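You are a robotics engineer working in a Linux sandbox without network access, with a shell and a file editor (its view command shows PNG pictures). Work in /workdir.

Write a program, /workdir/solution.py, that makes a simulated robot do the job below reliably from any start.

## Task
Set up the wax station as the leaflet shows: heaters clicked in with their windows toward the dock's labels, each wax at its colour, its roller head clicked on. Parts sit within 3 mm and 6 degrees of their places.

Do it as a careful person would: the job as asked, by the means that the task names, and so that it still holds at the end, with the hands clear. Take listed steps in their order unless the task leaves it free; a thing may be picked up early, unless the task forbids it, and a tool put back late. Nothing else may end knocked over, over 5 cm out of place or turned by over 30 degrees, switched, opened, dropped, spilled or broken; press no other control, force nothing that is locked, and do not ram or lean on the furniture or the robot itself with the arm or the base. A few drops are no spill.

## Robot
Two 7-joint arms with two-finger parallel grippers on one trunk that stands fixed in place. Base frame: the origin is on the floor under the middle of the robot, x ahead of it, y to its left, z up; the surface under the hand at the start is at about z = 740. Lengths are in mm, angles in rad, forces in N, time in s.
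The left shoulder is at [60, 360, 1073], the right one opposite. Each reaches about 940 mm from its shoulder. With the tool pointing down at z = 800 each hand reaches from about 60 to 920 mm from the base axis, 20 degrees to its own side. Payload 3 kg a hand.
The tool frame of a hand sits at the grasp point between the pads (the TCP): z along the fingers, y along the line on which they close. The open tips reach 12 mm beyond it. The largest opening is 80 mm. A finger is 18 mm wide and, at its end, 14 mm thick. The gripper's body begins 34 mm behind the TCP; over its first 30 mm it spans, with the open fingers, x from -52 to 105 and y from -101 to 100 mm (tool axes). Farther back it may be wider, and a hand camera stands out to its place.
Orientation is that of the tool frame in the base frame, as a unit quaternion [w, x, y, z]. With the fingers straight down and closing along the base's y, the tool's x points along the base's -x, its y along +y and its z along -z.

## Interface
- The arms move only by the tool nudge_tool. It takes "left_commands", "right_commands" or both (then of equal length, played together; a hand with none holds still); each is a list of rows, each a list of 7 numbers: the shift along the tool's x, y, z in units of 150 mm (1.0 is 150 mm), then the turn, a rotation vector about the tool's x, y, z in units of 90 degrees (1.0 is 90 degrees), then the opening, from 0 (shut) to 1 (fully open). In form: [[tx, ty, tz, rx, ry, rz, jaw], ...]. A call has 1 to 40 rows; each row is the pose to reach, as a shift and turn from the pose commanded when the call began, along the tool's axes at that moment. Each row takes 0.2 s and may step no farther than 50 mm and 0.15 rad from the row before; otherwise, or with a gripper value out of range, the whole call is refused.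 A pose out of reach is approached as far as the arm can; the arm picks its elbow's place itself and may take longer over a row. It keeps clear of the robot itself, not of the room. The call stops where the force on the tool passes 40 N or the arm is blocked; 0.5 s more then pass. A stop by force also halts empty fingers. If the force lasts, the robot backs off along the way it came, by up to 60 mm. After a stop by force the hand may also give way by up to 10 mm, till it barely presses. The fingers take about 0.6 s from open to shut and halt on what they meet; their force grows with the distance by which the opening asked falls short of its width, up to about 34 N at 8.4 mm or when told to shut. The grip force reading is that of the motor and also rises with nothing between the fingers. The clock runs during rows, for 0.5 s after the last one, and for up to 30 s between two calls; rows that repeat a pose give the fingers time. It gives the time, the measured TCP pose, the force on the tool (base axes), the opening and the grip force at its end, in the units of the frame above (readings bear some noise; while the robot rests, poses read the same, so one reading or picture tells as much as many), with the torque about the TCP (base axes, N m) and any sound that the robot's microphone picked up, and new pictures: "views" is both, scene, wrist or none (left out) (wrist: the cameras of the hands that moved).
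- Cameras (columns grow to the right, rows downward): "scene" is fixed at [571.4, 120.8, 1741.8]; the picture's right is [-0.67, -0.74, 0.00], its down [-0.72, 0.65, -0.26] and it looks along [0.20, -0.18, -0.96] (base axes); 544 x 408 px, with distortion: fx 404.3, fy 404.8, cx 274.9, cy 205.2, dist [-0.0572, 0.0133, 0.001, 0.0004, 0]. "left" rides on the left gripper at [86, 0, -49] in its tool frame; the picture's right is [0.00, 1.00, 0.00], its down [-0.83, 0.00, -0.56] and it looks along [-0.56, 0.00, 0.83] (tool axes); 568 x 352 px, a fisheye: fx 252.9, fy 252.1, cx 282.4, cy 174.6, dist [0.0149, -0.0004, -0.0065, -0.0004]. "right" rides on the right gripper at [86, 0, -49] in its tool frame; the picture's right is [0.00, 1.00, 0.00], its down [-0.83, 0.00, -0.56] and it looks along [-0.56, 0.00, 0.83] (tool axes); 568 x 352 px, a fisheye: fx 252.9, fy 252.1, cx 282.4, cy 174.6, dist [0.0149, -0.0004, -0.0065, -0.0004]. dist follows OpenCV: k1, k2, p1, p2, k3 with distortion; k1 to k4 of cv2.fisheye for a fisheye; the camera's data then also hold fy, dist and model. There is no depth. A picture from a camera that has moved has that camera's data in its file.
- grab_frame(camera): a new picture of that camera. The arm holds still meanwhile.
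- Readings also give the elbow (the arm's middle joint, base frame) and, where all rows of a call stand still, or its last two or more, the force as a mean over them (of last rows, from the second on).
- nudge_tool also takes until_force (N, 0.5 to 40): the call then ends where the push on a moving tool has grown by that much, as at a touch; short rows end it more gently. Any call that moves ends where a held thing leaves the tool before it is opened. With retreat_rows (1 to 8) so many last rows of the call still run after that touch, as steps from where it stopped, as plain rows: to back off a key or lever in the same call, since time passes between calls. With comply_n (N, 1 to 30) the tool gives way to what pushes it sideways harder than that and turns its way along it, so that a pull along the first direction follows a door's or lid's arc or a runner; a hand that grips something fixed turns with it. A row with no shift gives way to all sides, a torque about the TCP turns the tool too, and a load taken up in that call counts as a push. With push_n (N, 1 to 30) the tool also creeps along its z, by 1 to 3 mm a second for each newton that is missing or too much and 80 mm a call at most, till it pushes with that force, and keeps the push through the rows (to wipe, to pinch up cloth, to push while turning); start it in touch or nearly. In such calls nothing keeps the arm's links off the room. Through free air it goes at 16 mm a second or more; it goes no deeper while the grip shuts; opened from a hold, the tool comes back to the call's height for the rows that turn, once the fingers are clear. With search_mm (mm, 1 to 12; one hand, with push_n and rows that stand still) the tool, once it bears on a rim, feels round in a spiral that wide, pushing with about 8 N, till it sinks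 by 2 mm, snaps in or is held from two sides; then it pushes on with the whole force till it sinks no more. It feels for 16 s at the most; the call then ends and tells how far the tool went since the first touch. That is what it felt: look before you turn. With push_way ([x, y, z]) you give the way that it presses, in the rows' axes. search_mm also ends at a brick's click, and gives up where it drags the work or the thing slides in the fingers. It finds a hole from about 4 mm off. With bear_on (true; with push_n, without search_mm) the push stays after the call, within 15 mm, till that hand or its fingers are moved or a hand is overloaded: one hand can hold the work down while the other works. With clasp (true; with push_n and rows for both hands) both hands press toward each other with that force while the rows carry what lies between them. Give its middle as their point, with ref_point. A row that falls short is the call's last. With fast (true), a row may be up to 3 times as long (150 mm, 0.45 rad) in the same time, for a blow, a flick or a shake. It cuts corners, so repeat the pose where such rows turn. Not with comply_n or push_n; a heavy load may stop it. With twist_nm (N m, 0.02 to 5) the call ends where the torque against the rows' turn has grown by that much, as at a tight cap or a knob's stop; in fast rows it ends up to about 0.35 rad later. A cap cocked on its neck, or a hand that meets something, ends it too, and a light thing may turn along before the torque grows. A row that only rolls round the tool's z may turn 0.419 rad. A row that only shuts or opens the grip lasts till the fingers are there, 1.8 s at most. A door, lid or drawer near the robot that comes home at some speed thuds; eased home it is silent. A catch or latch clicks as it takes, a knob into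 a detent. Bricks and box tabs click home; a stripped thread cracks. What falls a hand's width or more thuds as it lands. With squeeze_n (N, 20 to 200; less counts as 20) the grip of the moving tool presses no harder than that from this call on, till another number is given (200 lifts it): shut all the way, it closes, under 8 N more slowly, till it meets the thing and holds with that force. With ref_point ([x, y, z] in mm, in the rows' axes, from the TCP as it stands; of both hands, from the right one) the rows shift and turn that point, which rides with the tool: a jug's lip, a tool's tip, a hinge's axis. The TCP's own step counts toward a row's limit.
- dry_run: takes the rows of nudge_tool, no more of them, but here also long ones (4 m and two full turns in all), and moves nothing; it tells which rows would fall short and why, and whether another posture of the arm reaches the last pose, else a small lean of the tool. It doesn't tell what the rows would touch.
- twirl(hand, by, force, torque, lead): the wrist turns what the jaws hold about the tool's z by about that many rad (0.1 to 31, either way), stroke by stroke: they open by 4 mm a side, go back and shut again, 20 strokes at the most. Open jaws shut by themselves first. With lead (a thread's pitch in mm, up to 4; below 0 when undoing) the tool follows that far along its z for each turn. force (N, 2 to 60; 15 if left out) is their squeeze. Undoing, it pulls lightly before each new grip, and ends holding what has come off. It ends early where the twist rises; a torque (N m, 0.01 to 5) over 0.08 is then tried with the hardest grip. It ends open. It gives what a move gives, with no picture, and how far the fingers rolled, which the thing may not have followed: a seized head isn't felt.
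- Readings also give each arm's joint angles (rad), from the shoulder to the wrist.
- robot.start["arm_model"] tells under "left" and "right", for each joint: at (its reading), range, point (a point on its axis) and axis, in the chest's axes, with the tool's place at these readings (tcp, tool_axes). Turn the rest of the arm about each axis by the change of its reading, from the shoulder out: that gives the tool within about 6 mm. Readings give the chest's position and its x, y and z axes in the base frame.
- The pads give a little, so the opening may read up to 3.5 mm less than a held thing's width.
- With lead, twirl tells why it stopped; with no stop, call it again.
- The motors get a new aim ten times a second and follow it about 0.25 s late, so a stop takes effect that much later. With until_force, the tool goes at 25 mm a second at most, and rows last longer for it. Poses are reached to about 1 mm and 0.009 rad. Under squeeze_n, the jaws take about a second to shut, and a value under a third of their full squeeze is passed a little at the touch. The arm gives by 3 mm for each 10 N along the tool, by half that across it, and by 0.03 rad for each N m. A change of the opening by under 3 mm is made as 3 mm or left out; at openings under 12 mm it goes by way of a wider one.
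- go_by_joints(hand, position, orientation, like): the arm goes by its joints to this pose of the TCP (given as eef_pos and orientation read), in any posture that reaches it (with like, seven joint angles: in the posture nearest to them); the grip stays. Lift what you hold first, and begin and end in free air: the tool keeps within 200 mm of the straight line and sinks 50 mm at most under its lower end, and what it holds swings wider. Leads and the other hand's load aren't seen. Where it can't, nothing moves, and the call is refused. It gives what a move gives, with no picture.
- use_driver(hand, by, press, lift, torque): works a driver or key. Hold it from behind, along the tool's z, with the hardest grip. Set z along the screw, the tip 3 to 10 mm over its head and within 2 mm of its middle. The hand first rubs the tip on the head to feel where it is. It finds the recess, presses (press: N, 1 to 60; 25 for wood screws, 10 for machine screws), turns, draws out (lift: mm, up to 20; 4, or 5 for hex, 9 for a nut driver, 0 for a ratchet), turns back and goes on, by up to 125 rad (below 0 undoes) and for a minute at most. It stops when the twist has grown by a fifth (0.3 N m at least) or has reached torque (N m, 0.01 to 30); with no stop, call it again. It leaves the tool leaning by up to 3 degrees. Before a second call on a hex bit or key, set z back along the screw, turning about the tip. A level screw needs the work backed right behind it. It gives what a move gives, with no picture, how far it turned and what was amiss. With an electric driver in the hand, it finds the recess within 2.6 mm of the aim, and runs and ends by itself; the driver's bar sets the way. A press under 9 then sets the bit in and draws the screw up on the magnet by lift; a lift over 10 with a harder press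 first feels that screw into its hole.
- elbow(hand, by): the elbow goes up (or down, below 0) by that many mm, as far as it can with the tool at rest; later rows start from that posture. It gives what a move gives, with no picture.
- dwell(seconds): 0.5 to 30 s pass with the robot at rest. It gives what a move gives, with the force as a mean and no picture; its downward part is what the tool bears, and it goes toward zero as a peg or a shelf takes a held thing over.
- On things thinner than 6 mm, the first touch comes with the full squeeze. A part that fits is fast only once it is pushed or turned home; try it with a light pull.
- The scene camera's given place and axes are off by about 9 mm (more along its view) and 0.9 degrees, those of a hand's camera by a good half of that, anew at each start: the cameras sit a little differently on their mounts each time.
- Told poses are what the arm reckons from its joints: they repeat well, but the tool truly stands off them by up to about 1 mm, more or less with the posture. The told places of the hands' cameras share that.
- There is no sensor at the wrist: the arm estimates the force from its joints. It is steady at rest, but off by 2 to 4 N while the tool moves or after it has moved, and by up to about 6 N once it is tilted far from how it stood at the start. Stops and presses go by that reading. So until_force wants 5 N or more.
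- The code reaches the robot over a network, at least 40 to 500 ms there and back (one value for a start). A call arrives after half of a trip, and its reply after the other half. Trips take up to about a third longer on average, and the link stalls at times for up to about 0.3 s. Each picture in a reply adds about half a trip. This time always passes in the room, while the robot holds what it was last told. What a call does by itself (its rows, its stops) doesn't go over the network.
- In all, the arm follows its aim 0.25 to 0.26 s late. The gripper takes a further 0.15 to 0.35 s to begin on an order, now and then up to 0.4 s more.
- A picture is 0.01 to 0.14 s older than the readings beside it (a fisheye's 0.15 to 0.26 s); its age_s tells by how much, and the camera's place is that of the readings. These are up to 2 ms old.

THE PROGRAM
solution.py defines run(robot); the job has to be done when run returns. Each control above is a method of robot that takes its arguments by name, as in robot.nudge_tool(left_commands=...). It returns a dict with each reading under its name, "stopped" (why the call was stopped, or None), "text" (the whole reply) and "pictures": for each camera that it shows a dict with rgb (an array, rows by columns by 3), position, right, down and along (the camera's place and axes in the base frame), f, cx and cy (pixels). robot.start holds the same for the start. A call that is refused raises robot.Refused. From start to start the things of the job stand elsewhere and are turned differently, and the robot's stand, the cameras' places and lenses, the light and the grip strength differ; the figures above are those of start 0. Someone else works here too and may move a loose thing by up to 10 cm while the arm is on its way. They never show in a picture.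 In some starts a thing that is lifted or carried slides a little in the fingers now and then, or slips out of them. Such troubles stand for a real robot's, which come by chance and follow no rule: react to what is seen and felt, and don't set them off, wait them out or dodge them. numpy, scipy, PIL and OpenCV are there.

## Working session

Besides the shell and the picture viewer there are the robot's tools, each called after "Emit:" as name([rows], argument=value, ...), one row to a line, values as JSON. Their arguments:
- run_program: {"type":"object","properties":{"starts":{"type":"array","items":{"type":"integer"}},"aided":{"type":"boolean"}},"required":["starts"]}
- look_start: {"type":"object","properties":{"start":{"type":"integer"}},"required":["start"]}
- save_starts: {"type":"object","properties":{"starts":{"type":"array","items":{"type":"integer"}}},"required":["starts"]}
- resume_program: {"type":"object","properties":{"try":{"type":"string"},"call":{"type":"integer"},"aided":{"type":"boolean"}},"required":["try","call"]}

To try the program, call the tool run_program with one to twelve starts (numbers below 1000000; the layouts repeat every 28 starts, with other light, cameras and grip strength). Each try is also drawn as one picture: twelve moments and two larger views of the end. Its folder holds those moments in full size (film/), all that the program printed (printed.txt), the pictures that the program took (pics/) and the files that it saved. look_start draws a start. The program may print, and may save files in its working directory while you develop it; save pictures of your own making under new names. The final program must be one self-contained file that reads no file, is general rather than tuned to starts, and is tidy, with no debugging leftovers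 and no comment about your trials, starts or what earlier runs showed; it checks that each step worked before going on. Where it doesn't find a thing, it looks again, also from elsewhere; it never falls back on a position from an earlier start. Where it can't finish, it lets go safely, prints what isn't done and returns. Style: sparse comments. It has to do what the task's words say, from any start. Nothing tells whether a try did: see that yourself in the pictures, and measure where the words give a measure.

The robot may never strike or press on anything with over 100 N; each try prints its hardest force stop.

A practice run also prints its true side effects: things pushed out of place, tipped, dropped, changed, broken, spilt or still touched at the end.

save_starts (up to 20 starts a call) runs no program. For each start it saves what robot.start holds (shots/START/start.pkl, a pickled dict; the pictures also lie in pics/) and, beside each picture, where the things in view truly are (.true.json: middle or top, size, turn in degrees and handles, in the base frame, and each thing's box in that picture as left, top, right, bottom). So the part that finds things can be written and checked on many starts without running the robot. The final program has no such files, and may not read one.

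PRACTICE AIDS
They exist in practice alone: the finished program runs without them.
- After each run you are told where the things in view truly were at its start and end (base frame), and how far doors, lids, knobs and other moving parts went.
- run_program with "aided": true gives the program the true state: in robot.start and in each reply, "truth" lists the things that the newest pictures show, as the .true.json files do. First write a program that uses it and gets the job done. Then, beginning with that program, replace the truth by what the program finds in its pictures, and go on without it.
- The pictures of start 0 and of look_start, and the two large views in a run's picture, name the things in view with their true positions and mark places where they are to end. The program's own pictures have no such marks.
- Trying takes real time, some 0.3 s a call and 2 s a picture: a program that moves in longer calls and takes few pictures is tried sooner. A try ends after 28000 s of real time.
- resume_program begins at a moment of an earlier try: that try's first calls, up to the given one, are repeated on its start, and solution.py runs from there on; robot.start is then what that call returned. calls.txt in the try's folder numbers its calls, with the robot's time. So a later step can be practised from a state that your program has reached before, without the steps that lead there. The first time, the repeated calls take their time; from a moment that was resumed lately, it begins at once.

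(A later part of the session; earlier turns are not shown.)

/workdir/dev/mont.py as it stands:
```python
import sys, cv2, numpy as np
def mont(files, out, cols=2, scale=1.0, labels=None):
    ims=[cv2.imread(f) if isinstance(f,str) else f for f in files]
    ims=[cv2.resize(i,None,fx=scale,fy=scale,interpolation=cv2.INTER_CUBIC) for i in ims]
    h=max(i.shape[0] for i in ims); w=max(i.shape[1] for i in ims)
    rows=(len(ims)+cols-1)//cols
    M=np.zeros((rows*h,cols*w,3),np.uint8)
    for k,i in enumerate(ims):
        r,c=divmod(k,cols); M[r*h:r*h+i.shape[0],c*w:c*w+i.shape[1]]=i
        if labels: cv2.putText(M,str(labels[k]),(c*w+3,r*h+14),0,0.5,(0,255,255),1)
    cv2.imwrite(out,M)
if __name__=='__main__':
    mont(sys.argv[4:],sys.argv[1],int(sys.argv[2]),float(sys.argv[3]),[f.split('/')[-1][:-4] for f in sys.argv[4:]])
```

```bash
cd /workdir; python3 - <<'E'
import json, numpy as np, pickle
for i in range(28):
    T={}
    for c in ['scene','left','right']:
        for t in json.load(open(f'/workdir/shots/{i}/pics/000_{c}.true.json'))['things']:
            T[(t['name'],tuple(t['centre']))]=t
    d=[t for t in T.values() if 'dock' in t['name']][0]
    a=np.radians(d['yaw']+90); R=np.array([[np.cos(a),np.sin(a)],[-np.sin(a),np.cos(a)]])
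    s=pickle.load(open(f'shots/{i}/start.pkl','rb'))
    print('---',i,'dock',d['centre'],d['yaw'],len(T), 'L',s['left_eef_pos'],'R',s['right_eef_pos'], 'cam',s['pictures']['scene']['position'], s['pictures']['scene']['f'])
    o=[]
    for k in sorted(T):
        t=T[k]
        if 'dock' in t['name'] or 'board' in t['name']: continue
        if i>2 and ('head' in t['name'] or 'heater' in t['name']) and t['tilt']==0: 
            continue
        p=R@(np.array(t['centre'][:2])-d['centre'][:2])
        o.append(f"{t['name'].split()[0][:5]}({p[0]:.0f},{p[1]:.0f},{t['centre'][2]:.0f},y{(t['yaw']-d['yaw']+180)%360-180:.0f}{',T'+str(t['tilt']) if t['tilt'] else ''})")
    print('   ',' '.join(o))
E
```

```text
--- 0 dock [853.0, -26.0, 766.0] -90.0 16 L [556.1, 165.6, 1067.8] R [637.0, -280.3, 1046.5] cam [ 571.4  120.8 1741.8] 404.3
    after(-185,-160,804,y0) aloe(-155,-396,752,y-83,T90) clear(-137,-72,772,y-64) clear(-120,10,772,y-3) clear(-120,110,772,y4) green(-200,130,762,y0) honey(-68,-287,806,y32) pink(-200,-50,762,y-8) roll-(-180,255,798,y8) roll-(-90,243,798,y-5) roll-(0,255,798,y3) rose(1,-262,806,y4) scrap(32,-399,752,y0) yello(-200,40,762,y5)
--- 1 dock [842.0, 72.0, 766.0] -90.0 16 L [585.2, 354.0, 1024.3] R [669.7, -161.6, 1075.1] cam [ 554.3  137.7 1793.8] 390.8
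    after(-185,-160,804,y0) aloe(-188,-318,806,y64) clear(-136,47,772,y-92) clear(-120,110,772,y4) clear(-89,-77,772,y-16) green(-200,130,762,y0) honey(-122,-296,806,y-30) pink(-200,-50,762,y-8) roll-(-180,255,798,y8) roll-(-90,243,798,y-5) roll-(0,255,798,y3) rose(0,-262,806,y4) scrap(43,-397,752,y0) yello(-200,40,762,y5)
--- 2 dock [855.0, -3.0, 766.0] -89.0 15 L [624.2, 188.1, 1007.9] R [520.4, -194.9, 1029.8] cam [ 540.6 -287.4 1705.8] 491.1
    after(-184,-160,804,y0) aloe(-193,-277,806,y124) clear(-120,110,772,y4) clear(-117,-26,772,y-60) clear(-104,-98,772,y-7) green(-200,130,762,y0) honey(-119,-276,806,y-180) pink(-200,-51,762,y-8) roll-(-181,255,798,y8) roll-(-91,243,798,y-5) roll-(-1,255,798,y3) rose(1,-262,806,y4) yello(-200,40,762,y5)
--- 3 dock [853.0, 18.0, 766.0] -92.0 15 L [449.7, 735.7, 997.7] R [576.6, -283.6, 1052.9] cam [ 556.8  505.5 1947. ] 518.9
    after(-183,-162,804,y0) aloe(-223,-394,752,y63,T90) clear(-121,109,772,y4) clear(-112,-63,772,y-87) clear(-98,36,772,y-150) honey(-67,-309,806,y-10) rose(2,-262,806,y4) scrap(46,-392,752,y2)
--- 4 dock [855.0, 20.0, 766.0] -90.0 15 L [553.6, 235.0, 1035.2] R [517.5, -240.7, 1043.9] cam [ 554.1  148.1 1757.4] 408.1
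    after(-185,-160,804,y0) aloe(-158,-293,806,y-60) clear(-135,24,772,y-139) clear(-120,110,772,y4) clear(-104,-62,772,y173) honey(-133,-395,752,y-127,T90) rose(0,-262,806,y4)
--- 5 dock [855.0, -30.0, 766.0] -90.0 14 L [513.8, 244.9, 1077.6] R [516.0, -303.9, 1012.7] cam [ 476.1 -136.6 1773.9] 461.6
    after(-185,-160,804,y0) aloe(-180,-250,806,y9) clear(-122,-74,772,y154) clear(-120,10,772,y-3) clear(-120,110,772,y4) honey(-81,-293,806,y49) rose(0,-262,806,y4)
--- 6 dock [855.0, -30.0, 766.0] -90.0 15 L [597.7, 228.9, 1057.3] R [520.1, -237.4, 1101.8] cam [ 403.5   -3.6 1711.1] 424.6
    after(-185,-160,804,y0) aloe(-161,-302,806,y102) clear(-138,-64,772,y142) clear(-120,10,772,y-3) clear(-120,110,772,y4) honey(-87,-295,806,y170) rose(0,-262,806,y4)
--- 7 dock [855.0, 20.0, 766.0] -90.0 15 L [554.7, 220.3, 1065.8] R [510.2, -243.1, 1075.0] cam [ 397.1  -33.8 2101.3] 518.9
    after(-185,-160,804,y0) aloe(-195,-387,752,y62,T90) clear(-137,-13,772,y103) clear(-120,110,772,y4) clear(-115,-98,772,y92) honey(-138,-253,806,y147) rose(0,-262,806,y4)
--- 8 dock [855.0, 20.0, 766.0] -90.0 16 L [460.4, 255.4, 1089.6] R [625.9, -270.3, 1003.2] cam [ 506.3  113.7 1770.1] 412.6
    after(-185,-160,804,y0) aloe(-204,-309,806,y96) clear(-125,-51,772,y-83) clear(-120,110,772,y4) clear(-100,3,772,y105) honey(-76,-307,806,y-157) rose(0,-262,806,y4) scrap(30,-395,752,y0)
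--- 9 dock [855.0, -30.0, 766.0] -90.0 15 L [561.2, 169.0, 1025.9] R [488.7, -228.6, 1105.0] cam [ 539.9  -77.5 1724.4] 389.9
    after(-185,-160,804,y0) aloe(-164,-294,806,y120) clear(-120,-90,772,y7) clear(-120,110,772,y4) clear(-112,43,772,y76) honey(-90,-250,806,y-6) rose(0,-262,806,y4)
--- 10 dock [855.0, 20.0, 766.0] -90.0 15 L [488.7, 200.4, 1039.3] R [598.1, -260.5, 1078.2] cam [ 455.2   65.1 1709.5] 412.2
    after(-185,-160,804,y0) aloe(-180,-250,806,y9) clear(-120,-90,772,y7) clear(-120,10,772,y-3) clear(-120,110,772,y4) honey(-144,-311,806,y-92) rose(0,-262,806,y4)
--- 11 dock [848.0, -45.0, 766.0] -89.0 14 L [572.4, 251.6, 1090.6] R [534.2, -280.0, 1066.2] cam [ 381.6 -257.8 1737.8] 480.7
    after(-186,-159,804,y0) aloe(-198,-410,765,y-178,T90) clear(-119,110,772,y4) clear(-120,-5,772,y-123) clear(-121,-90,772,y7) honey(-128,-363,798,y53) rose(-2,-262,806,y4)
--- 12 dock [855.0, 20.0, 766.0] -90.0 16 L [567.8, 201.8, 1087.2] R [611.9, -214.5, 1046.3] cam [ 660.5  286.7 1731. ] 411.5
    after(-185,-160,804,y0) aloe(-100,-307,806,y79) clear(-145,-94,772,y-5) clear(-120,10,772,y-3) clear(-120,110,772,y4) honey(-196,-311,806,y147) rose(0,-262,806,y4) scrap(30,-395,752,y0)
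--- 13 dock [845.0, 21.0, 766.0] -90.0 15 L [595.9, 194.6, 1104.5] R [548.4, -173.1, 1080.7] cam [ 543.6 -253.7 1676.2] 479.7
    after(-185,-159,804,y0) aloe(-171,-260,806,y58) clear(-142,-14,772,y-26) clear(-120,110,772,y4) clear(-105,-89,772,y128) honey(-72,-275,806,y78) rose(-1,-262,806,y4)
--- 14 dock [855.0, 20.0, 766.0] -90.0 15 L [589.7, 236.4, 1084.9] R [555.8, -196.7, 1033.8] cam [ 425.2 -174.6 1738.5] 479.1
    after(-185,-160,804,y0) aloe(-163,-316,806,y-131) clear(-120,-90,772,y7) clear(-120,10,772,y-3) clear(-120,110,772,y4) honey(-83,-296,806,y66) rose(0,-262,806,y4)
--- 15 dock [847.0, 29.0, 766.0] -90.0 15 L [628.5, 267.9, 1038.7] R [473.6, -204.3, 1084.4] cam [ 607.6   25.  1788.5] 393.0
    after(-184,-160,804,y0) aloe(-233,-394,752,y-107,T90) clear(-120,110,772,y4) clear(-119,-51,772,y-51) clear(-108,14,772,y99) honey(-142,-413,752,y54,T90) rose(1,-262,806,y4)
--- 16 dock [855.0, 20.0, 766.0] -90.0 15 L [605.5, 257.3, 1019.3] R [557.8, -293.8, 1059.1] cam [ 576.2   52.4 1725.6] 392.3
    after(-185,-160,804,y0) aloe(-159,-253,806,y-155) clear(-120,-90,772,y7) clear(-120,10,772,y-3) clear(-120,110,772,y4) honey(-90,-287,806,y3) rose(0,-262,806,y4)
--- 17 dock [855.0, 19.0, 766.0] -89.0 15 L [530.8, 232.5, 1089.5] R [516.4, -227.9, 1003.5] cam [ 582.3  -27.6 1748.3] 382.8
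    after(-185,-159,804,y0) aloe(-170,-308,806,y-94) clear(-133,15,772,y-73) clear(-124,-68,772,y-91) clear(-120,111,772,y4) honey(-90,-249,806,y-6) rose(-1,-261,806,y4)
--- 18 dock [850.0, 32.0, 766.0] -89.0 16 L [539.0, 219.8, 1043.6] R [639.4, -182.9, 1043.3] cam [ 563.2  213.1 1729.5] 432.7
    after(-184,-162,804,y0) aloe(-66,-300,806,y-14) clear(-121,109,772,y4) clear(-120,9,772,y-3) clear(-119,-91,772,y7) honey(-124,-265,806,y-162) rose(2,-262,806,y4) scrap(28,-408,752,y-1)
--- 19 dock [855.0, 20.0, 766.0] -90.0 14 L [558.2, 259.9, 1104.6] R [458.8, -232.8, 1022.0] cam [ 380.1  -80.1 1670.2] 448.8
    after(-185,-160,804,y0) aloe(-180,-250,806,y9) clear(-120,-90,772,y7) clear(-120,10,772,y-3) clear(-120,110,772,y4) honey(-118,-258,806,y-20) rose(0,-262,806,y4)
--- 20 dock [855.0, 20.0, 766.0] -90.0 16 L [551.3, 255.2, 1053.8] R [632.2, -239.1, 1046.4] cam [ 587.   -95.3 1734.3] 402.3
    after(-185,-160,804,y0) aloe(-84,-267,806,y73) clear(-120,-90,772,y7) clear(-120,110,772,y4) clear(-90,5,772,y20) honey(-89,-320,806,y-74) rose(0,-262,806,y4) scrap(30,-395,752,y0)
--- 21 dock [855.0, 20.0, 766.0] -90.0 14 L [622.5, 298.0, 1092.9] R [501.1, -170.0, 1071.2] cam [ 475.8   38.1 1764.3] 424.8
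    after(-185,-160,804,y0) aloe(-180,-250,806,y9) clear(-120,-90,772,y7) clear(-120,110,772,y4) clear(-91,13,772,y-165) honey(-223,-399,752,y40,T90) rose(0,-262,806,y4)
--- 22 dock [849.0, -18.0, 766.0] -89.0 16 L [589.6, 276.3, 1082.8] R [609.5, -282.6, 1031.5] cam [ 647.8 -728.3 1414.5] 462.3
    after(-185,-160,804,y0) aloe(-152,-322,806,y-153) clear(-126,19,772,y-115) clear(-119,110,772,y4) clear(-94,-100,772,y1) honey(-86,-319,806,y140) rose(-1,-262,806,y4) scrap(29,-408,752,y-1)
--- 23 dock [855.0, 20.0, 766.0] -90.0 15 L [581.0, 288.5, 1000.5] R [571.8, -185.0, 1078.2] cam [ 584.8   70.1 1765. ] 392.3
    after(-185,-160,804,y0) aloe(-180,-250,806,y9) clear(-121,-16,772,y-70) clear(-120,-90,772,y7) clear(-120,110,772,y4) honey(-124,-295,806,y165) rose(0,-262,806,y4)
--- 24 dock [854.0, -17.0, 766.0] -91.0 14 L [550.8, 218.1, 1085.6] R [481.7, -225.5, 1051.7] cam [ 516.2  109.1 1780.4] 406.9
    after(-185,-161,804,y0) aloe(-205,-399,752,y-118,T90) clear(-120,9,772,y-3) clear(-120,109,772,y4) clear(-105,-66,772,y-82) honey(-72,-269,806,y32) rose(1,-262,806,y4)
--- 25 dock [855.0, 20.0, 766.0] -90.0 15 L [514.0, 211.0, 1028.4] R [597.6, -296.6, 1096.8] cam [ 515.9  222.3 1723.6] 424.5
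    after(-185,-160,804,y0) aloe(-106,-276,806,y-134) clear(-120,-90,772,y7) clear(-120,110,772,y4) clear(-96,30,772,y-124) honey(-185,-320,806,y172) rose(0,-262,806,y4)
--- 26 dock [853.0, 16.0, 766.0] -90.0 15 L [571.1, 206.1, 1090.1] R [572.2, -191.0, 1092.5] cam [ 551.7 -276.4 1681.7] 434.9
    after(-185,-160,804,y0) aloe(-199,-312,806,y-51) clear(-120,10,772,y-3) clear(-120,110,772,y4) clear(-96,-91,772,y97) honey(-90,-250,806,y-6) rose(0,-262,806,y4)
--- 27 dock [855.0, 20.0, 766.0] -90.0 16 L [630.2, 268.8, 1021.9] R [627.7, -271.5, 1004.9] cam [ 568.3  -62.8 1776.5] 410.5
    after(-185,-160,804,y0) aloe(-157,-265,806,y-158) clear(-136,-22,772,y-102) clear(-120,-90,772,y7) clear(-120,110,772,y4) honey(-90,-315,806,y75) rose(0,-262,806,y4) scrap(30,-395,752,y0)
```

View /workdir/runs/003_start1/pics/000_scene.png

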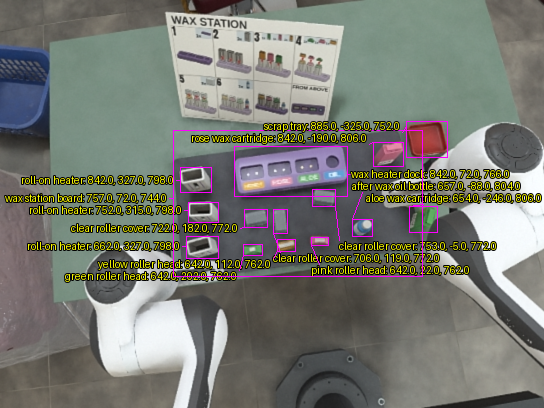

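```bash
cd /workdir; cat > dev/explib.py <<'E'
import numpy as np, cv2, pickle
from scipy.spatial.transform import Rotation as Rot

def quat_to_mat(q): return Rot.from_quat([q[1],q[2],q[3],q[0]]).as_matrix()
def mat_to_quat(R):
    x,y,z,w=Rot.from_matrix(R).as_quat(); return [float(w),float(x),float(y),float(z)]
DOWN=np.diag([-1.,1.,-1.])
def Rz(d): return Rot.from_euler('z',d,degrees=True).as_matrix()
def Ry(d): return Rot.from_euler('y',d,degrees=True).as_matrix()
def Rx(d): return Rot.from_euler('x',d,degrees=True).as_matrix()
CAM=np.array([86.,0,-49]); 
class Ex:
    def __init__(s,robot):
        s.r=robot; s.last=robot.start; s.jaw={'left':robot.start['left_opening']/80,'right':robot.start['right_opening']/80}; s.shots=[]
    def pose(s,h): return np.array(s.last[h+'_eef_pos']),quat_to_mat(s.last[h+'_orientation'])
    def move(s,h,p,R=None,jaw=None,step=40,turn=0.14,**kw):
        for it in range(4):
            p0,R0=s.pose(h)
            if R is None: R=R0
            d=R0.T@(np.array(p,float)-p0); w=Rot.from_matrix(R0.T@R).as_rotvec()
            n=int(max(1,np.ceil(np.linalg.norm(d)/step),np.ceil(np.linalg.norm(w)/turn)))
            if jaw is not None: s.jaw[h]=jaw/80
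            rows=[list(map(float,np.r_[d*k/n/150,w*k/n/(np.pi/2),min(1,s.jaw[h])])) for k in range(1,min(n,40)+1)]
            s.last=s.r.nudge_tool(**{h+'_commands':rows},**kw)
            if n<=40: break
        p1,R1=s.pose(h)
        print('move',h,np.round(p,1),'err',np.round(p1-p,1),'rot %.3f'%np.linalg.norm(Rot.from_matrix(R1.T@R).as_rotvec()),'stop',s.last['stopped'],'F',s.last[h+'_contact_force'],'open',s.last[h+'_opening'],'q',s.last[h+'_joint angles'])
        return s.last
    def shot(s,c):
        r=s.r.grab_frame(camera=c)
        s.shots.append(dict(cam=c,pic=r['pictures'][c],truth=r.get('truth'),read={k:v for k,v in s.last.items() if k not in('pictures','text','truth','arm_model')}))
        return r
    def save(s): pickle.dump(s.shots,open('shots.pkl','wb'))
E
cat > dev/e1.py <<'E'
def run(robot):
    e=Ex(robot)
    def v(h,p,R,**k):
        e.move(h,p,R,**k); r=e.shot(h); return r
    e.move('right',[500,-380,1050],DOWN)
    print(e.last['text'])
    r=v('left',[800,80,1000],Ry(-45)@DOWN); print(r['text'], r.keys())
    v('left',[880,130,960],Ry(-35)@DOWN)
    v('left',[880,-20,960],Ry(-45)@DOWN)
    v('left',[800,60,900],Ry(-10)@DOWN)
    v('left',[640,230,900],Ry(-10)@DOWN)
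    v('left',[570,229,860],Ry(-25)@DOWN)
    v('left',[640,60,870],Ry(0)@DOWN)
    v('left',[640,60,815],Ry(0)@DOWN)
    v('left',[600,60,805],Ry(-20)@DOWN)
    e.move('left',[600,150,1000],DOWN)
    v('left',[700,229,920],Rz(-90)@DOWN)
    v('left',[720,229,900],Rz(-170)@DOWN)
    v('left',[850,70,900],Ry(-35)@Rz(-179)@DOWN)
    v('left',[850,70,850],Ry(-35)@Rz(-179)@DOWN)
    e.shot('scene')
    e.move('left',[600,300,1050],Rz(-90)@DOWN)
    v('right',[700,-300,920],DOWN)
    v('right',[750,-300,900],Ry(-20)@DOWN)
    v('right',[700,-420,830],DOWN)
    e.move('right',[600,-300,1050],DOWN)
    e.move('left',[600,100,1050],DOWN)
    v('right',[600,-130,1000],Rz(90)@Ry(-50)@DOWN)
    e.move('left',[600,100,1050],Rz(-90)@DOWN)
    e.shot('right')
    e.save()
E
cat dev/explib.py dev/e1.py > solution.py
```

```text
(no output)
```

Emit:
run_program(starts=[0], aided=true)

```text
start 0: the program ran to its end; ended at 50 s after 42 calls; force stops 0; side effects: none; picture: runs/004_start0/film.png
truly, at the start (base frame, mm): wax heater dock middle [853.0, -26.0, 766.0], turned -90.0 degrees; honey wax cartridge middle [785.0, -313.0, 806.0], turned -58.0 degrees; clear roller cover middle [733.0, 84.0, 772.0], turned -86.0 degrees; rose wax cartridge middle [854.0, -288.0, 806.0], turned -86.0 degrees; clear roller cover middle [733.0, -16.0, 772.0], turned -93.0 degrees; aloe wax cartridge middle [698.0, -422.0, 752.0], turned -173.0 degrees; clear roller cover middle [716.0, -98.0, 772.0], turned -154.0 degrees; after wax oil bottle middle [668.0, -186.0, 804.0], turned -90.0 degrees; roll-on heater middle [673.0, 229.0, 798.0], turned -82.0 degrees; yellow roller head middle [653.0, 14.0, 762.0], turned -85.0 degrees; roll-on heater middle [763.0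, 217.0, 798.0], turned -95.0 degrees; pink roller head middle [653.0, -76.0, 762.0], turned -98.0 degrees; roll-on heater middle [853.0, 229.0, 798.0], turned -87.0 degrees; green roller head middle [653.0, 104.0, 762.0], turned -90.0 degrees; scrap tray middle [885.0, -425.0, 752.0], turned -90.0 degrees; wax station board middle [768.0, -26.0, 744.0], turned -90.0 degrees
truly, at the end (base frame, mm): wax heater dock middle [853.0, -26.0, 766.0], turned -90.0 degrees; honey wax cartridge middle [785.0, -313.0, 806.0], turned -58.0 degrees; clear roller cover middle [733.0, 84.0, 772.0], turned -86.0 degrees; rose wax cartridge middle [854.0, -288.0, 806.0], turned -86.0 degrees; clear roller cover middle [733.0, -16.0, 772.0], turned -93.0 degrees; aloe wax cartridge middle [698.0, -422.0, 752.0], turned -173.0 degrees; clear roller cover middle [716.0, -98.0, 772.0], turned -154.0 degrees; after wax oil bottle middle [668.0, -186.0, 804.0], turned -90.0 degrees; roll-on heater middle [673.0, 229.0, 798.0], turned -82.0 degrees; yellow roller head middle [653.0, 14.0, 762.0], turned -85.0 degrees; roll-on heater middle [763.0, 217.0, 798.0], turned -95.0 degrees; pink roller head middle [653.0, -76.0, 762.0], turned -98.0 degrees; roll-on heater middle [853.0, 229.0, 798.0], turned -87.0 degrees; green roller head middle [653.0, 104.0, 762.0], turned -90.0 degrees; wax station board middle [768.0, -26.0, 744.0], turned -90.0 degrees
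 [ 0.  -0.1  0.6] rot 0.004 stop None F [0.5, 0.7, -0.1] open 80.0 q [0.522, 0.305, -0.4, 2.452, -1.016, -0.054, 1.189]
move left [640  60 870] err [-0.1  1.8 -0.5] rot 0.007 stop None F [-0.7, -1.9, 2.0] open 80.0 q [0.194, 0.588, 0.309, 1.806, -0.243, 0.785, 0.63]
move left [640  60 815] err [-0.7 -1.7 -0.2] rot 0.007 stop None F [-0.4, 2.2, -0.8] open 80.0 q [0.22, 0.691, 0.279, 1.792, -0.274, 0.693, 0.646]
move left [600  60 805] err [ 0.1 -0.6  0.5] rot 0.002 stop None F [-1.3, -0.2, -0.1] open 80.0 q [0.557, 0.576, -0.089, 2.105, -0.651, 0.19, 1.115]
move left [ 600  150 1000] err [ 0.2  0.7 -0.3] rot 0.003 stop None F [0.8, 1.1, -1.7] open 80.0 q [0.106, 0.176, 0.274, 2.044, -0.061, 0.93, 0.412]
move left [700 229 920] err [ 0.2  0.2 -1. ] rot 0.007 stop None F [-1.9, -0.4, 0.9] open 80.0 q [-0.134, 0.52, 0.375, 1.785, -0.234, 0.887, -1.218]
move left [720 229 900] err [-0.2 -0.2  0.8] rot 0.005 stop None F [-1.0, 0.8, 0.3] open 80.0 q [-0.309, 0.66, 0.59, 1.696, -0.442, 0.92, -2.515]
move left [850  70 900] err [0.1 0.4 1. ] rot 0.005 stop None F [-1.3, -1.2, 0.3] open 80.0 q [0.143, 0.965, 0.307, 1.237, -0.904, 0.508, -2.173]
move left [850  70 850] err [-0.6 -0.5 -0.3] rot 0.004 stop None F [0.0, -0.3, 0.2] open 80.0 q [0.168, 1.058, 0.269, 1.194, -0.932, 0.454, -2.131]
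move left [ 600  300 1050] err [-1.3 -0.7 -2.4] rot 0.007 stop None F [-0.1, -1.4, -0.5] open 80.0 q [-0.208, 0.005, 0.321, 2.126, 0.0, 1.007, -1.452]
move right [ 700 -300  920] err [-0.6 -0.3  0.8] rot 0.002 stop None F [0.0, 0.3, 1.4] open 80.0 q [0.084, 0.454, 0.01, 1.841, -0.007, 0.848, 0.098]
move right [ 750 -300  900] err [0.9 0.1 0. ] rot 0.006 stop None F [0.6, 1.2, -0.7] open 80.0 q [0.112, 0.525, -0.026, 1.918, -0.059, 0.349, 0.141]
move right [ 700 -420  830] err [-0.4  0.7 -0.2] rot 0.006 stop None F [-0.5, 0.8, 0.5] open 80.0 q [-0.099, 0.614, 0.005, 1.85, 0.005, 0.679, -0.099]
move right [ 600 -300 1050] err [ 1.   0.2 -0.5] rot 0.004 stop None F [1.1, 0.9, 0.8] open 80.0 q [0.044, 0.01, 0.07, 2.112, -0.005, 1.019, 0.117]
move left [ 600  100 1050] err [ 0.1  0.3 -0.2] rot 0.004 stop None F [-1.2, 0.6, -0.7] open 80.0 q [0.065, 0.187, 0.408, 1.901, -0.089, 1.073, 0.508]
move right [ 600 -130 1000] err [-0.7  0.5  0.2] rot 0.003 stop None F [6.0, -0.1, -0.4] open 80.0 q [0.082, 0.178, 0.138, 2.147, 1.105, 0.958, -2.1]
move left [ 600  100 1050] err [0.  0.5 0.2] rot 0.004 stop None F [-0.4, -1.4, 0.5] open 80.0 q [-0.044, 0.195, 0.522, 1.902, -0.115, 1.073, -1.045]
```

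```bash
cd /workdir; ls runs/004_start0 runs/004_start0/pics | head -70; head -60 runs/004_start0/printed.txt | cut -c1-220; python3 dev/mont.py view/a.png 2 1.5 $(ls runs/004_start0/pics/*left.png | sed -n 2,7p)
```

```text
runs/004_start0:
calls.txt
film
film.png
pics
printed.txt
shots.pkl
solution.py

runs/004_start0/pics:
000_left.json
000_left.png
000_right.json
000_right.png
000_scene.json
000_scene.png
003_left.json
003_left.png
006_left.json
006_left.png
008_left.json
008_left.png
010_left.json
010_left.png
013_left.json
013_left.png
015_left.json
015_left.png
017_left.json
017_left.png
020_left.json
020_left.png
022_left.json
022_left.png
026_left.json
026_left.png
028_left.json
028_left.png
030_left.json
030_left.png
033_left.json
033_left.png
034_scene.json
034_scene.png
037_right.json
037_right.png
040_right.json
040_right.png
042_right.json
042_right.png
047_right.json
047_right.png
050_right.json
050_right.png
move right [ 500 -380 1050] err [-0.3 -0.1 -0.6] rot 0.003 stop None F [1.0, -1.1, 0.4] open 80.0 q [0.009, -0.3, -0.054, 2.454, -0.017, 0.984, -0.033]
clock: 1.6
left_eef_pos: [556.3, 165.6, 1067.5]
left_orientation: [0.0, 0.0, 1.0, 0.0]
left_contact_force: [0.5, -1.0, -0.2]
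left_moment: [0.14, 0.08, -0.18]
left_opening: 80.0
left_finger_force: 0.1
left_joint angles: [0.291, -0.04, 0.08, 2.126, 0.003, 1.056, 0.37]
left_elbow: [125.1, 334.0, 1391.9]
right_eef_pos: [499.7, -380.1, 1049.4]
right_orientation: [0.001, 0.0, 1.0, 0.001]
right_contact_force: [1.0, -1.1, 0.4]
right_moment: [0.22, 0.31, -0.02]
right_opening: 80.0
right_finger_force: 0.0
right_joint angles: [0.009, -0.3, -0.054, 2.454, -0.017, 0.984, -0.033]
right_elbow: [45.0, -365.0, 1398.9]
right joints allow a turn about the tool's z of: [2.269, -4.363]
chest position: [0.2, 0.0, 1073.0]
chest axes: [[1.0, -0.0001, -0.0002], [0.0001, 1.0, -0.0001], [0.0002, 0.0001, 1.0]]
move left [ 800   80 1000] err [-0.3 -0.4  0.3] rot 0.009 stop None F [-0.2, 0.9, -0.6] open 80.0 q [0.524, 0.606, -0.222, 1.644, -0.702, 0.225, 1.026]
taken dict_keys(['stopped', 'text', 'taken', 'truth', 'pictures'])
move left [880 130 960] err [0.5 1.1 1. ] rot 0.007 stop None F [-0.5, 1.1, 0.4] open 80.0 q [0.239, 0.867, 0.054, 1.246, -0.443, 0.466, 0.602]
move left [880 -20 960] err [-0.5 -0.5  1. ] rot 0.007 stop None F [-1.6, 0.3, 3.2] open 80.0 q [0.511, 1.119, -0.112, 0.848, -0.517, 0.525, 0.869]
move left [800  60 900] err [ 0.4  0.5 -0.8] rot 0.010 stop None F [0.2, -0.2, 0.3] open 80.0 q [0.288, 0.925, 0.168, 1.148, -0.253, 0.922, 0.508]
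move left [640 230 900] err [ 0.9 -0.5  0.1] rot 0.008 stop None F [-0.7, 1.4, -0.2] open 80.0 q [0.033, 0.326, 0.187, 2.173, -0.188, 0.489, 0.367]
move left [570 229 860] err [ 0.  -0.1  0.6] rot 0.004 stop None F [0.5, 0.7, -0.1] open 80.0 q [0.522, 0.305, -0.4, 2.452, -1.016, -0.054, 1.189]
move left [640  60 870] err [-0.1  1.8 -0.5] rot 0.007 stop None F [-0.7, -1.9, 2.0] open 80.0 q [0.194, 0.588, 0.309, 1.806, -0.243, 0.785, 0.63]
move left [640  60 815] err [-0.7 -1.7 -0.2] rot 0.007 stop None F [-0.4, 2.2, -0.8] open 80.0 q [0.22, 0.691, 0.279, 1.792, -0.274, 0.693, 0.646]
move left [600  60 805] err [ 0.1 -0.6  0.5] rot 0.002 stop None F [-1.3, -0.2, -0.1] open 80.0 q [0.557, 0.576, -0.089, 2.105, -0.651, 0.19, 1.115]
move left [ 600  150 1000] err [ 0.2  0.7 -0.3] rot 0.003 stop None F [0.8, 1.1, -1.7] open 80.0 q [0.106, 0.176, 0.274, 2.044, -0.061, 0.93, 0.412]
move left [700 229 920] err [ 0.2  0.2 -1. ] rot 0.007 stop None F [-1.9, -0.4, 0.9] open 80.0 q [-0.134, 0.52, 0.375, 1.785, -0.234, 0.887, -1.218]
move left [720 229 900] err [-0.2 -0.2  0.8] rot 0.005 stop None F [-1.0, 0.8, 0.3] open 80.0 q [-0.309, 0.66, 0.59, 1.696, -0.442, 0.92, -2.515]
move left [850  70 900] err [0.1 0.4 1. ] rot 0.005 stop None F [-1.3, -1.2, 0.3] open 80.0 q [0.143, 0.965, 0.307, 1.237, -0.904, 0.508, -2.173]
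move left [850  70 850] err [-0.6 -0.5 -0.3] rot 0.004 stop None F [0.0, -0.3, 0.2] open 80.0 q [0.168, 1.058, 0.269, 1.194, -0.932, 0.454, -2.131]
move left [ 600  300 1050] err [-1.3 -0.7 -2.4] rot 0.007 stop None F [-0.1, -1.4, -0.5] open 80.0 q [-0.208, 0.005, 0.321, 2.126, 0.0, 1.007, -1.452]
move right [ 700 -300  920] err [-0.6 -0.3  0.8] rot 0.002 stop None F [0.0, 0.3, 1.4] open 80.0 q [0.084, 0.454, 0.01, 1.841, -0.007, 0.848, 0.098]
move right [ 750 -300  900] err [0.9 0.1 0. ] rot 0.006 stop None F [0.6, 1.2, -0.7] open 80.0 q [0.112, 0.525, -0.026, 1.918, -0.059, 0.349, 0.141]
move right [ 700 -420  830] err [-0.4  0.7 -0.2] rot 0.006 stop None F [-0.5, 0.8, 0.5] open 80.0 q [-0.099, 0.614, 0.005, 1.85, 0.005, 0.679, -0.099]
move right [ 600 -300 1050] err [ 1.   0.2 -0.5] rot 0.004 stop None F [1.1, 0.9, 0.8] open 80.0 q [0.044, 0.01, 0.07, 2.112, -0.005, 1.019, 0.117]
move left [ 600  100 1050] err [ 0.1  0.3 -0.2] rot 0.004 stop None F [-1.2, 0.6, -0.7] open 80.0 q [0.065, 0.187, 0.408, 1.901, -0.089, 1.073, 0.508]
move right [ 600 -130 1000] err [-0.7  0.5  0.2] rot 0.003 stop None F [6.0, -0.1, -0.4] open 80.0 q [0.082, 0.178, 0.138, 2.147, 1.105, 0.958, -2.1]
move left [ 600  100 1050] err [0.  0.5 0.2] rot 0.004 stop None F [-0.4, -1.4, 0.5] open 80.0 q [-0.044, 0.195, 0.522, 1.902, -0.115, 1.073, -1.045]
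```

View /workdir/view/a.png

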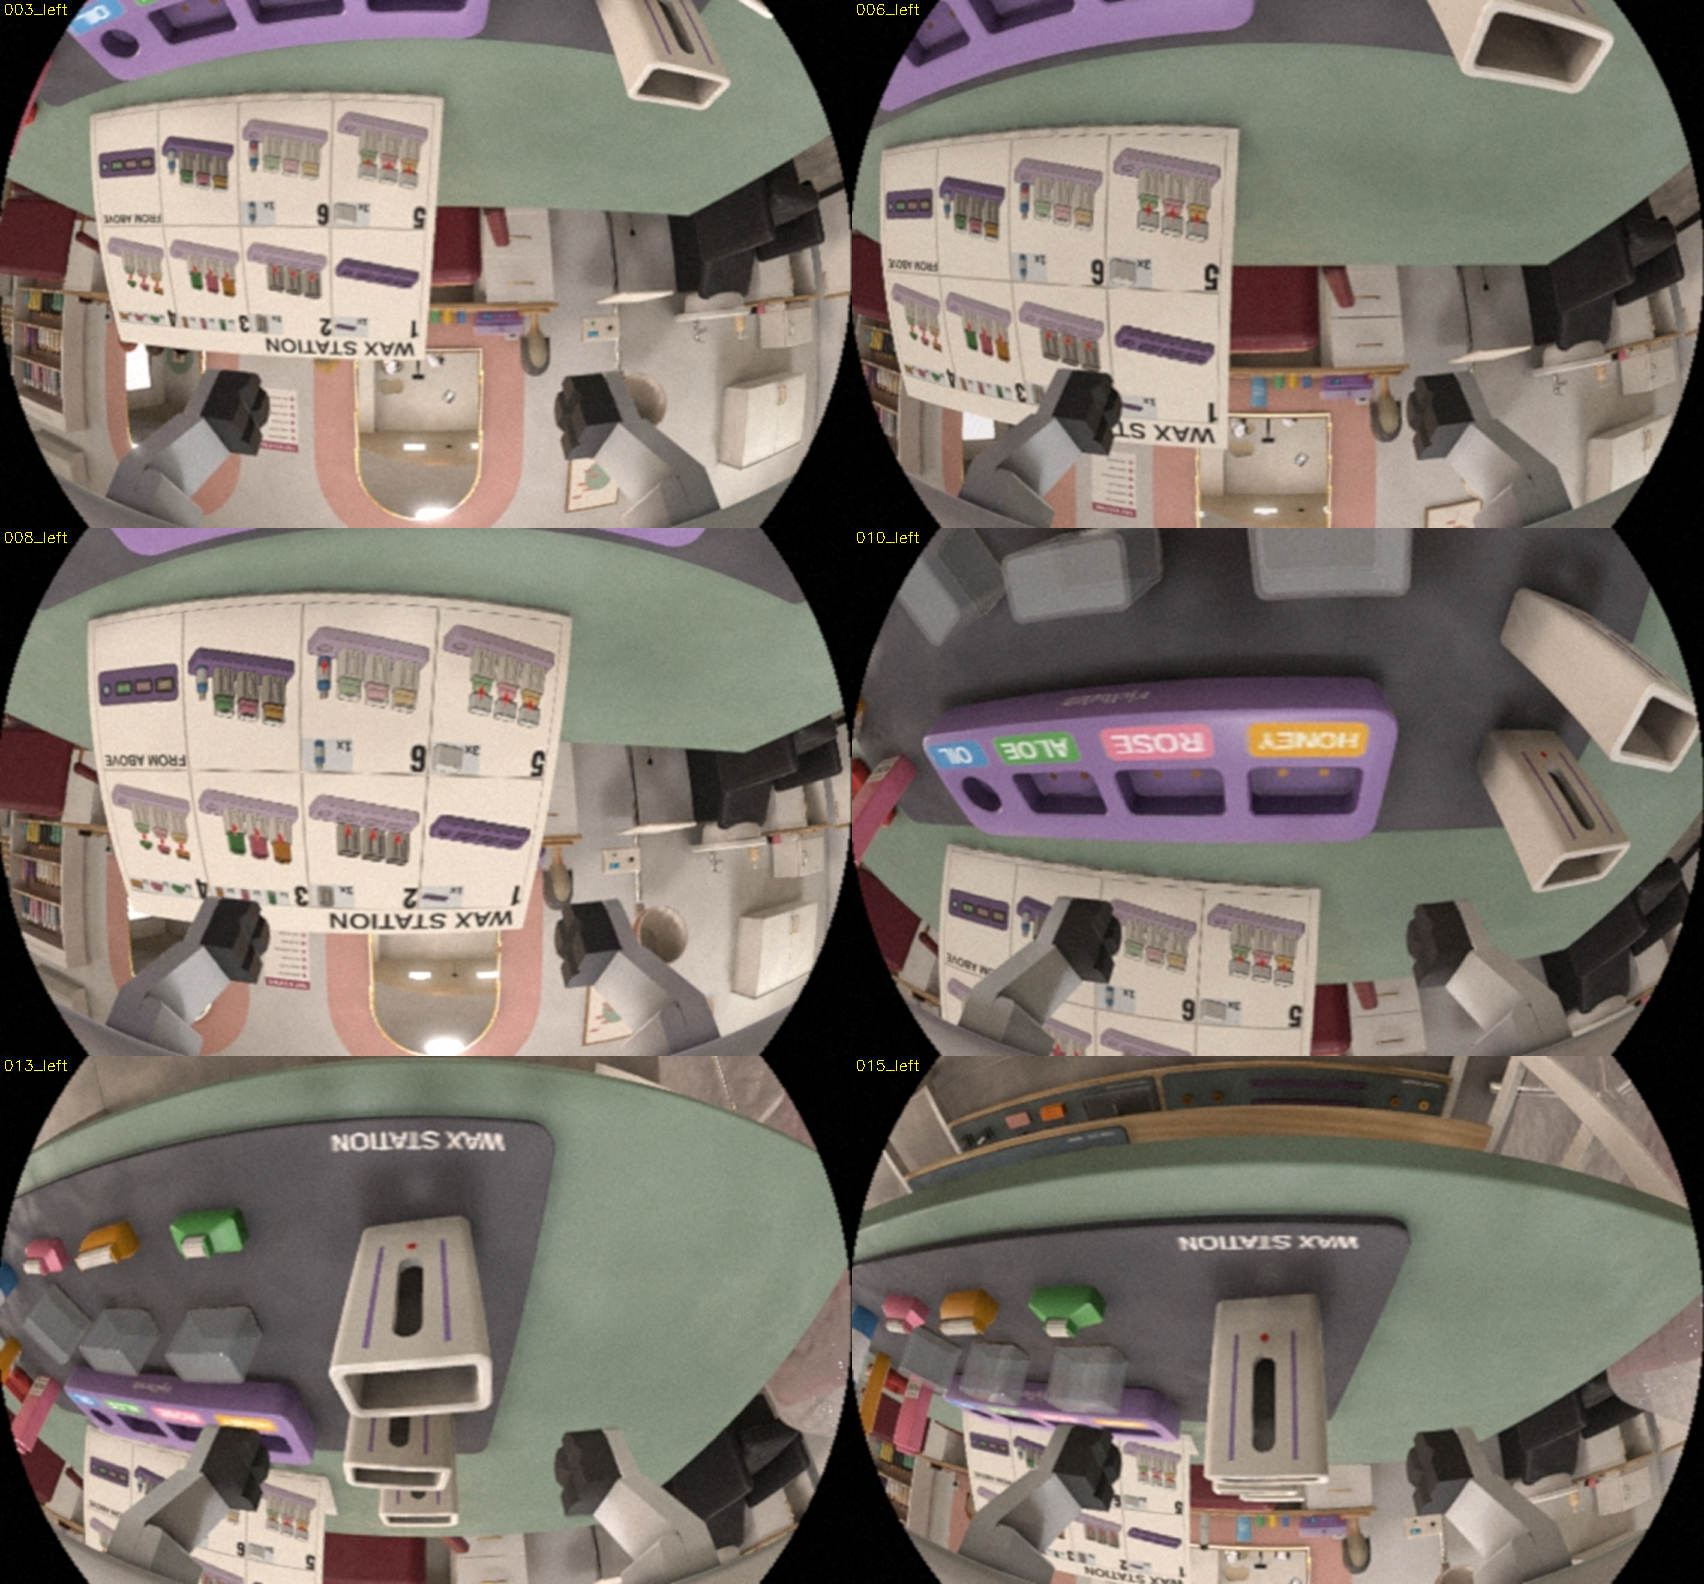

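```bash
cd /workdir; P=runs/004_start0/pics; python3 dev/mont.py view/a.png 2 1.5 $P/020_left.png $P/022_left.png $P/026_left.png $P/028_left.png $P/030_left.png $P/033_left.png;  python3 dev/mont.py view/b.png 2 1.5 $P/037_right.png $P/040_right.png $P/042_right.png $P/047_right.png $P/050_right.png $P/034_scene.png
python3 -c "
import cv2
im=cv2.imread('$P/008_left.png')[35:275,50:390][::-1,::-1]
cv2.imwrite('view/c.png',cv2.resize(im,None,fx=4.5,fy=4.5,interpolation=cv2.INTER_LANCZOS4))"
```

```text
(no output)
```

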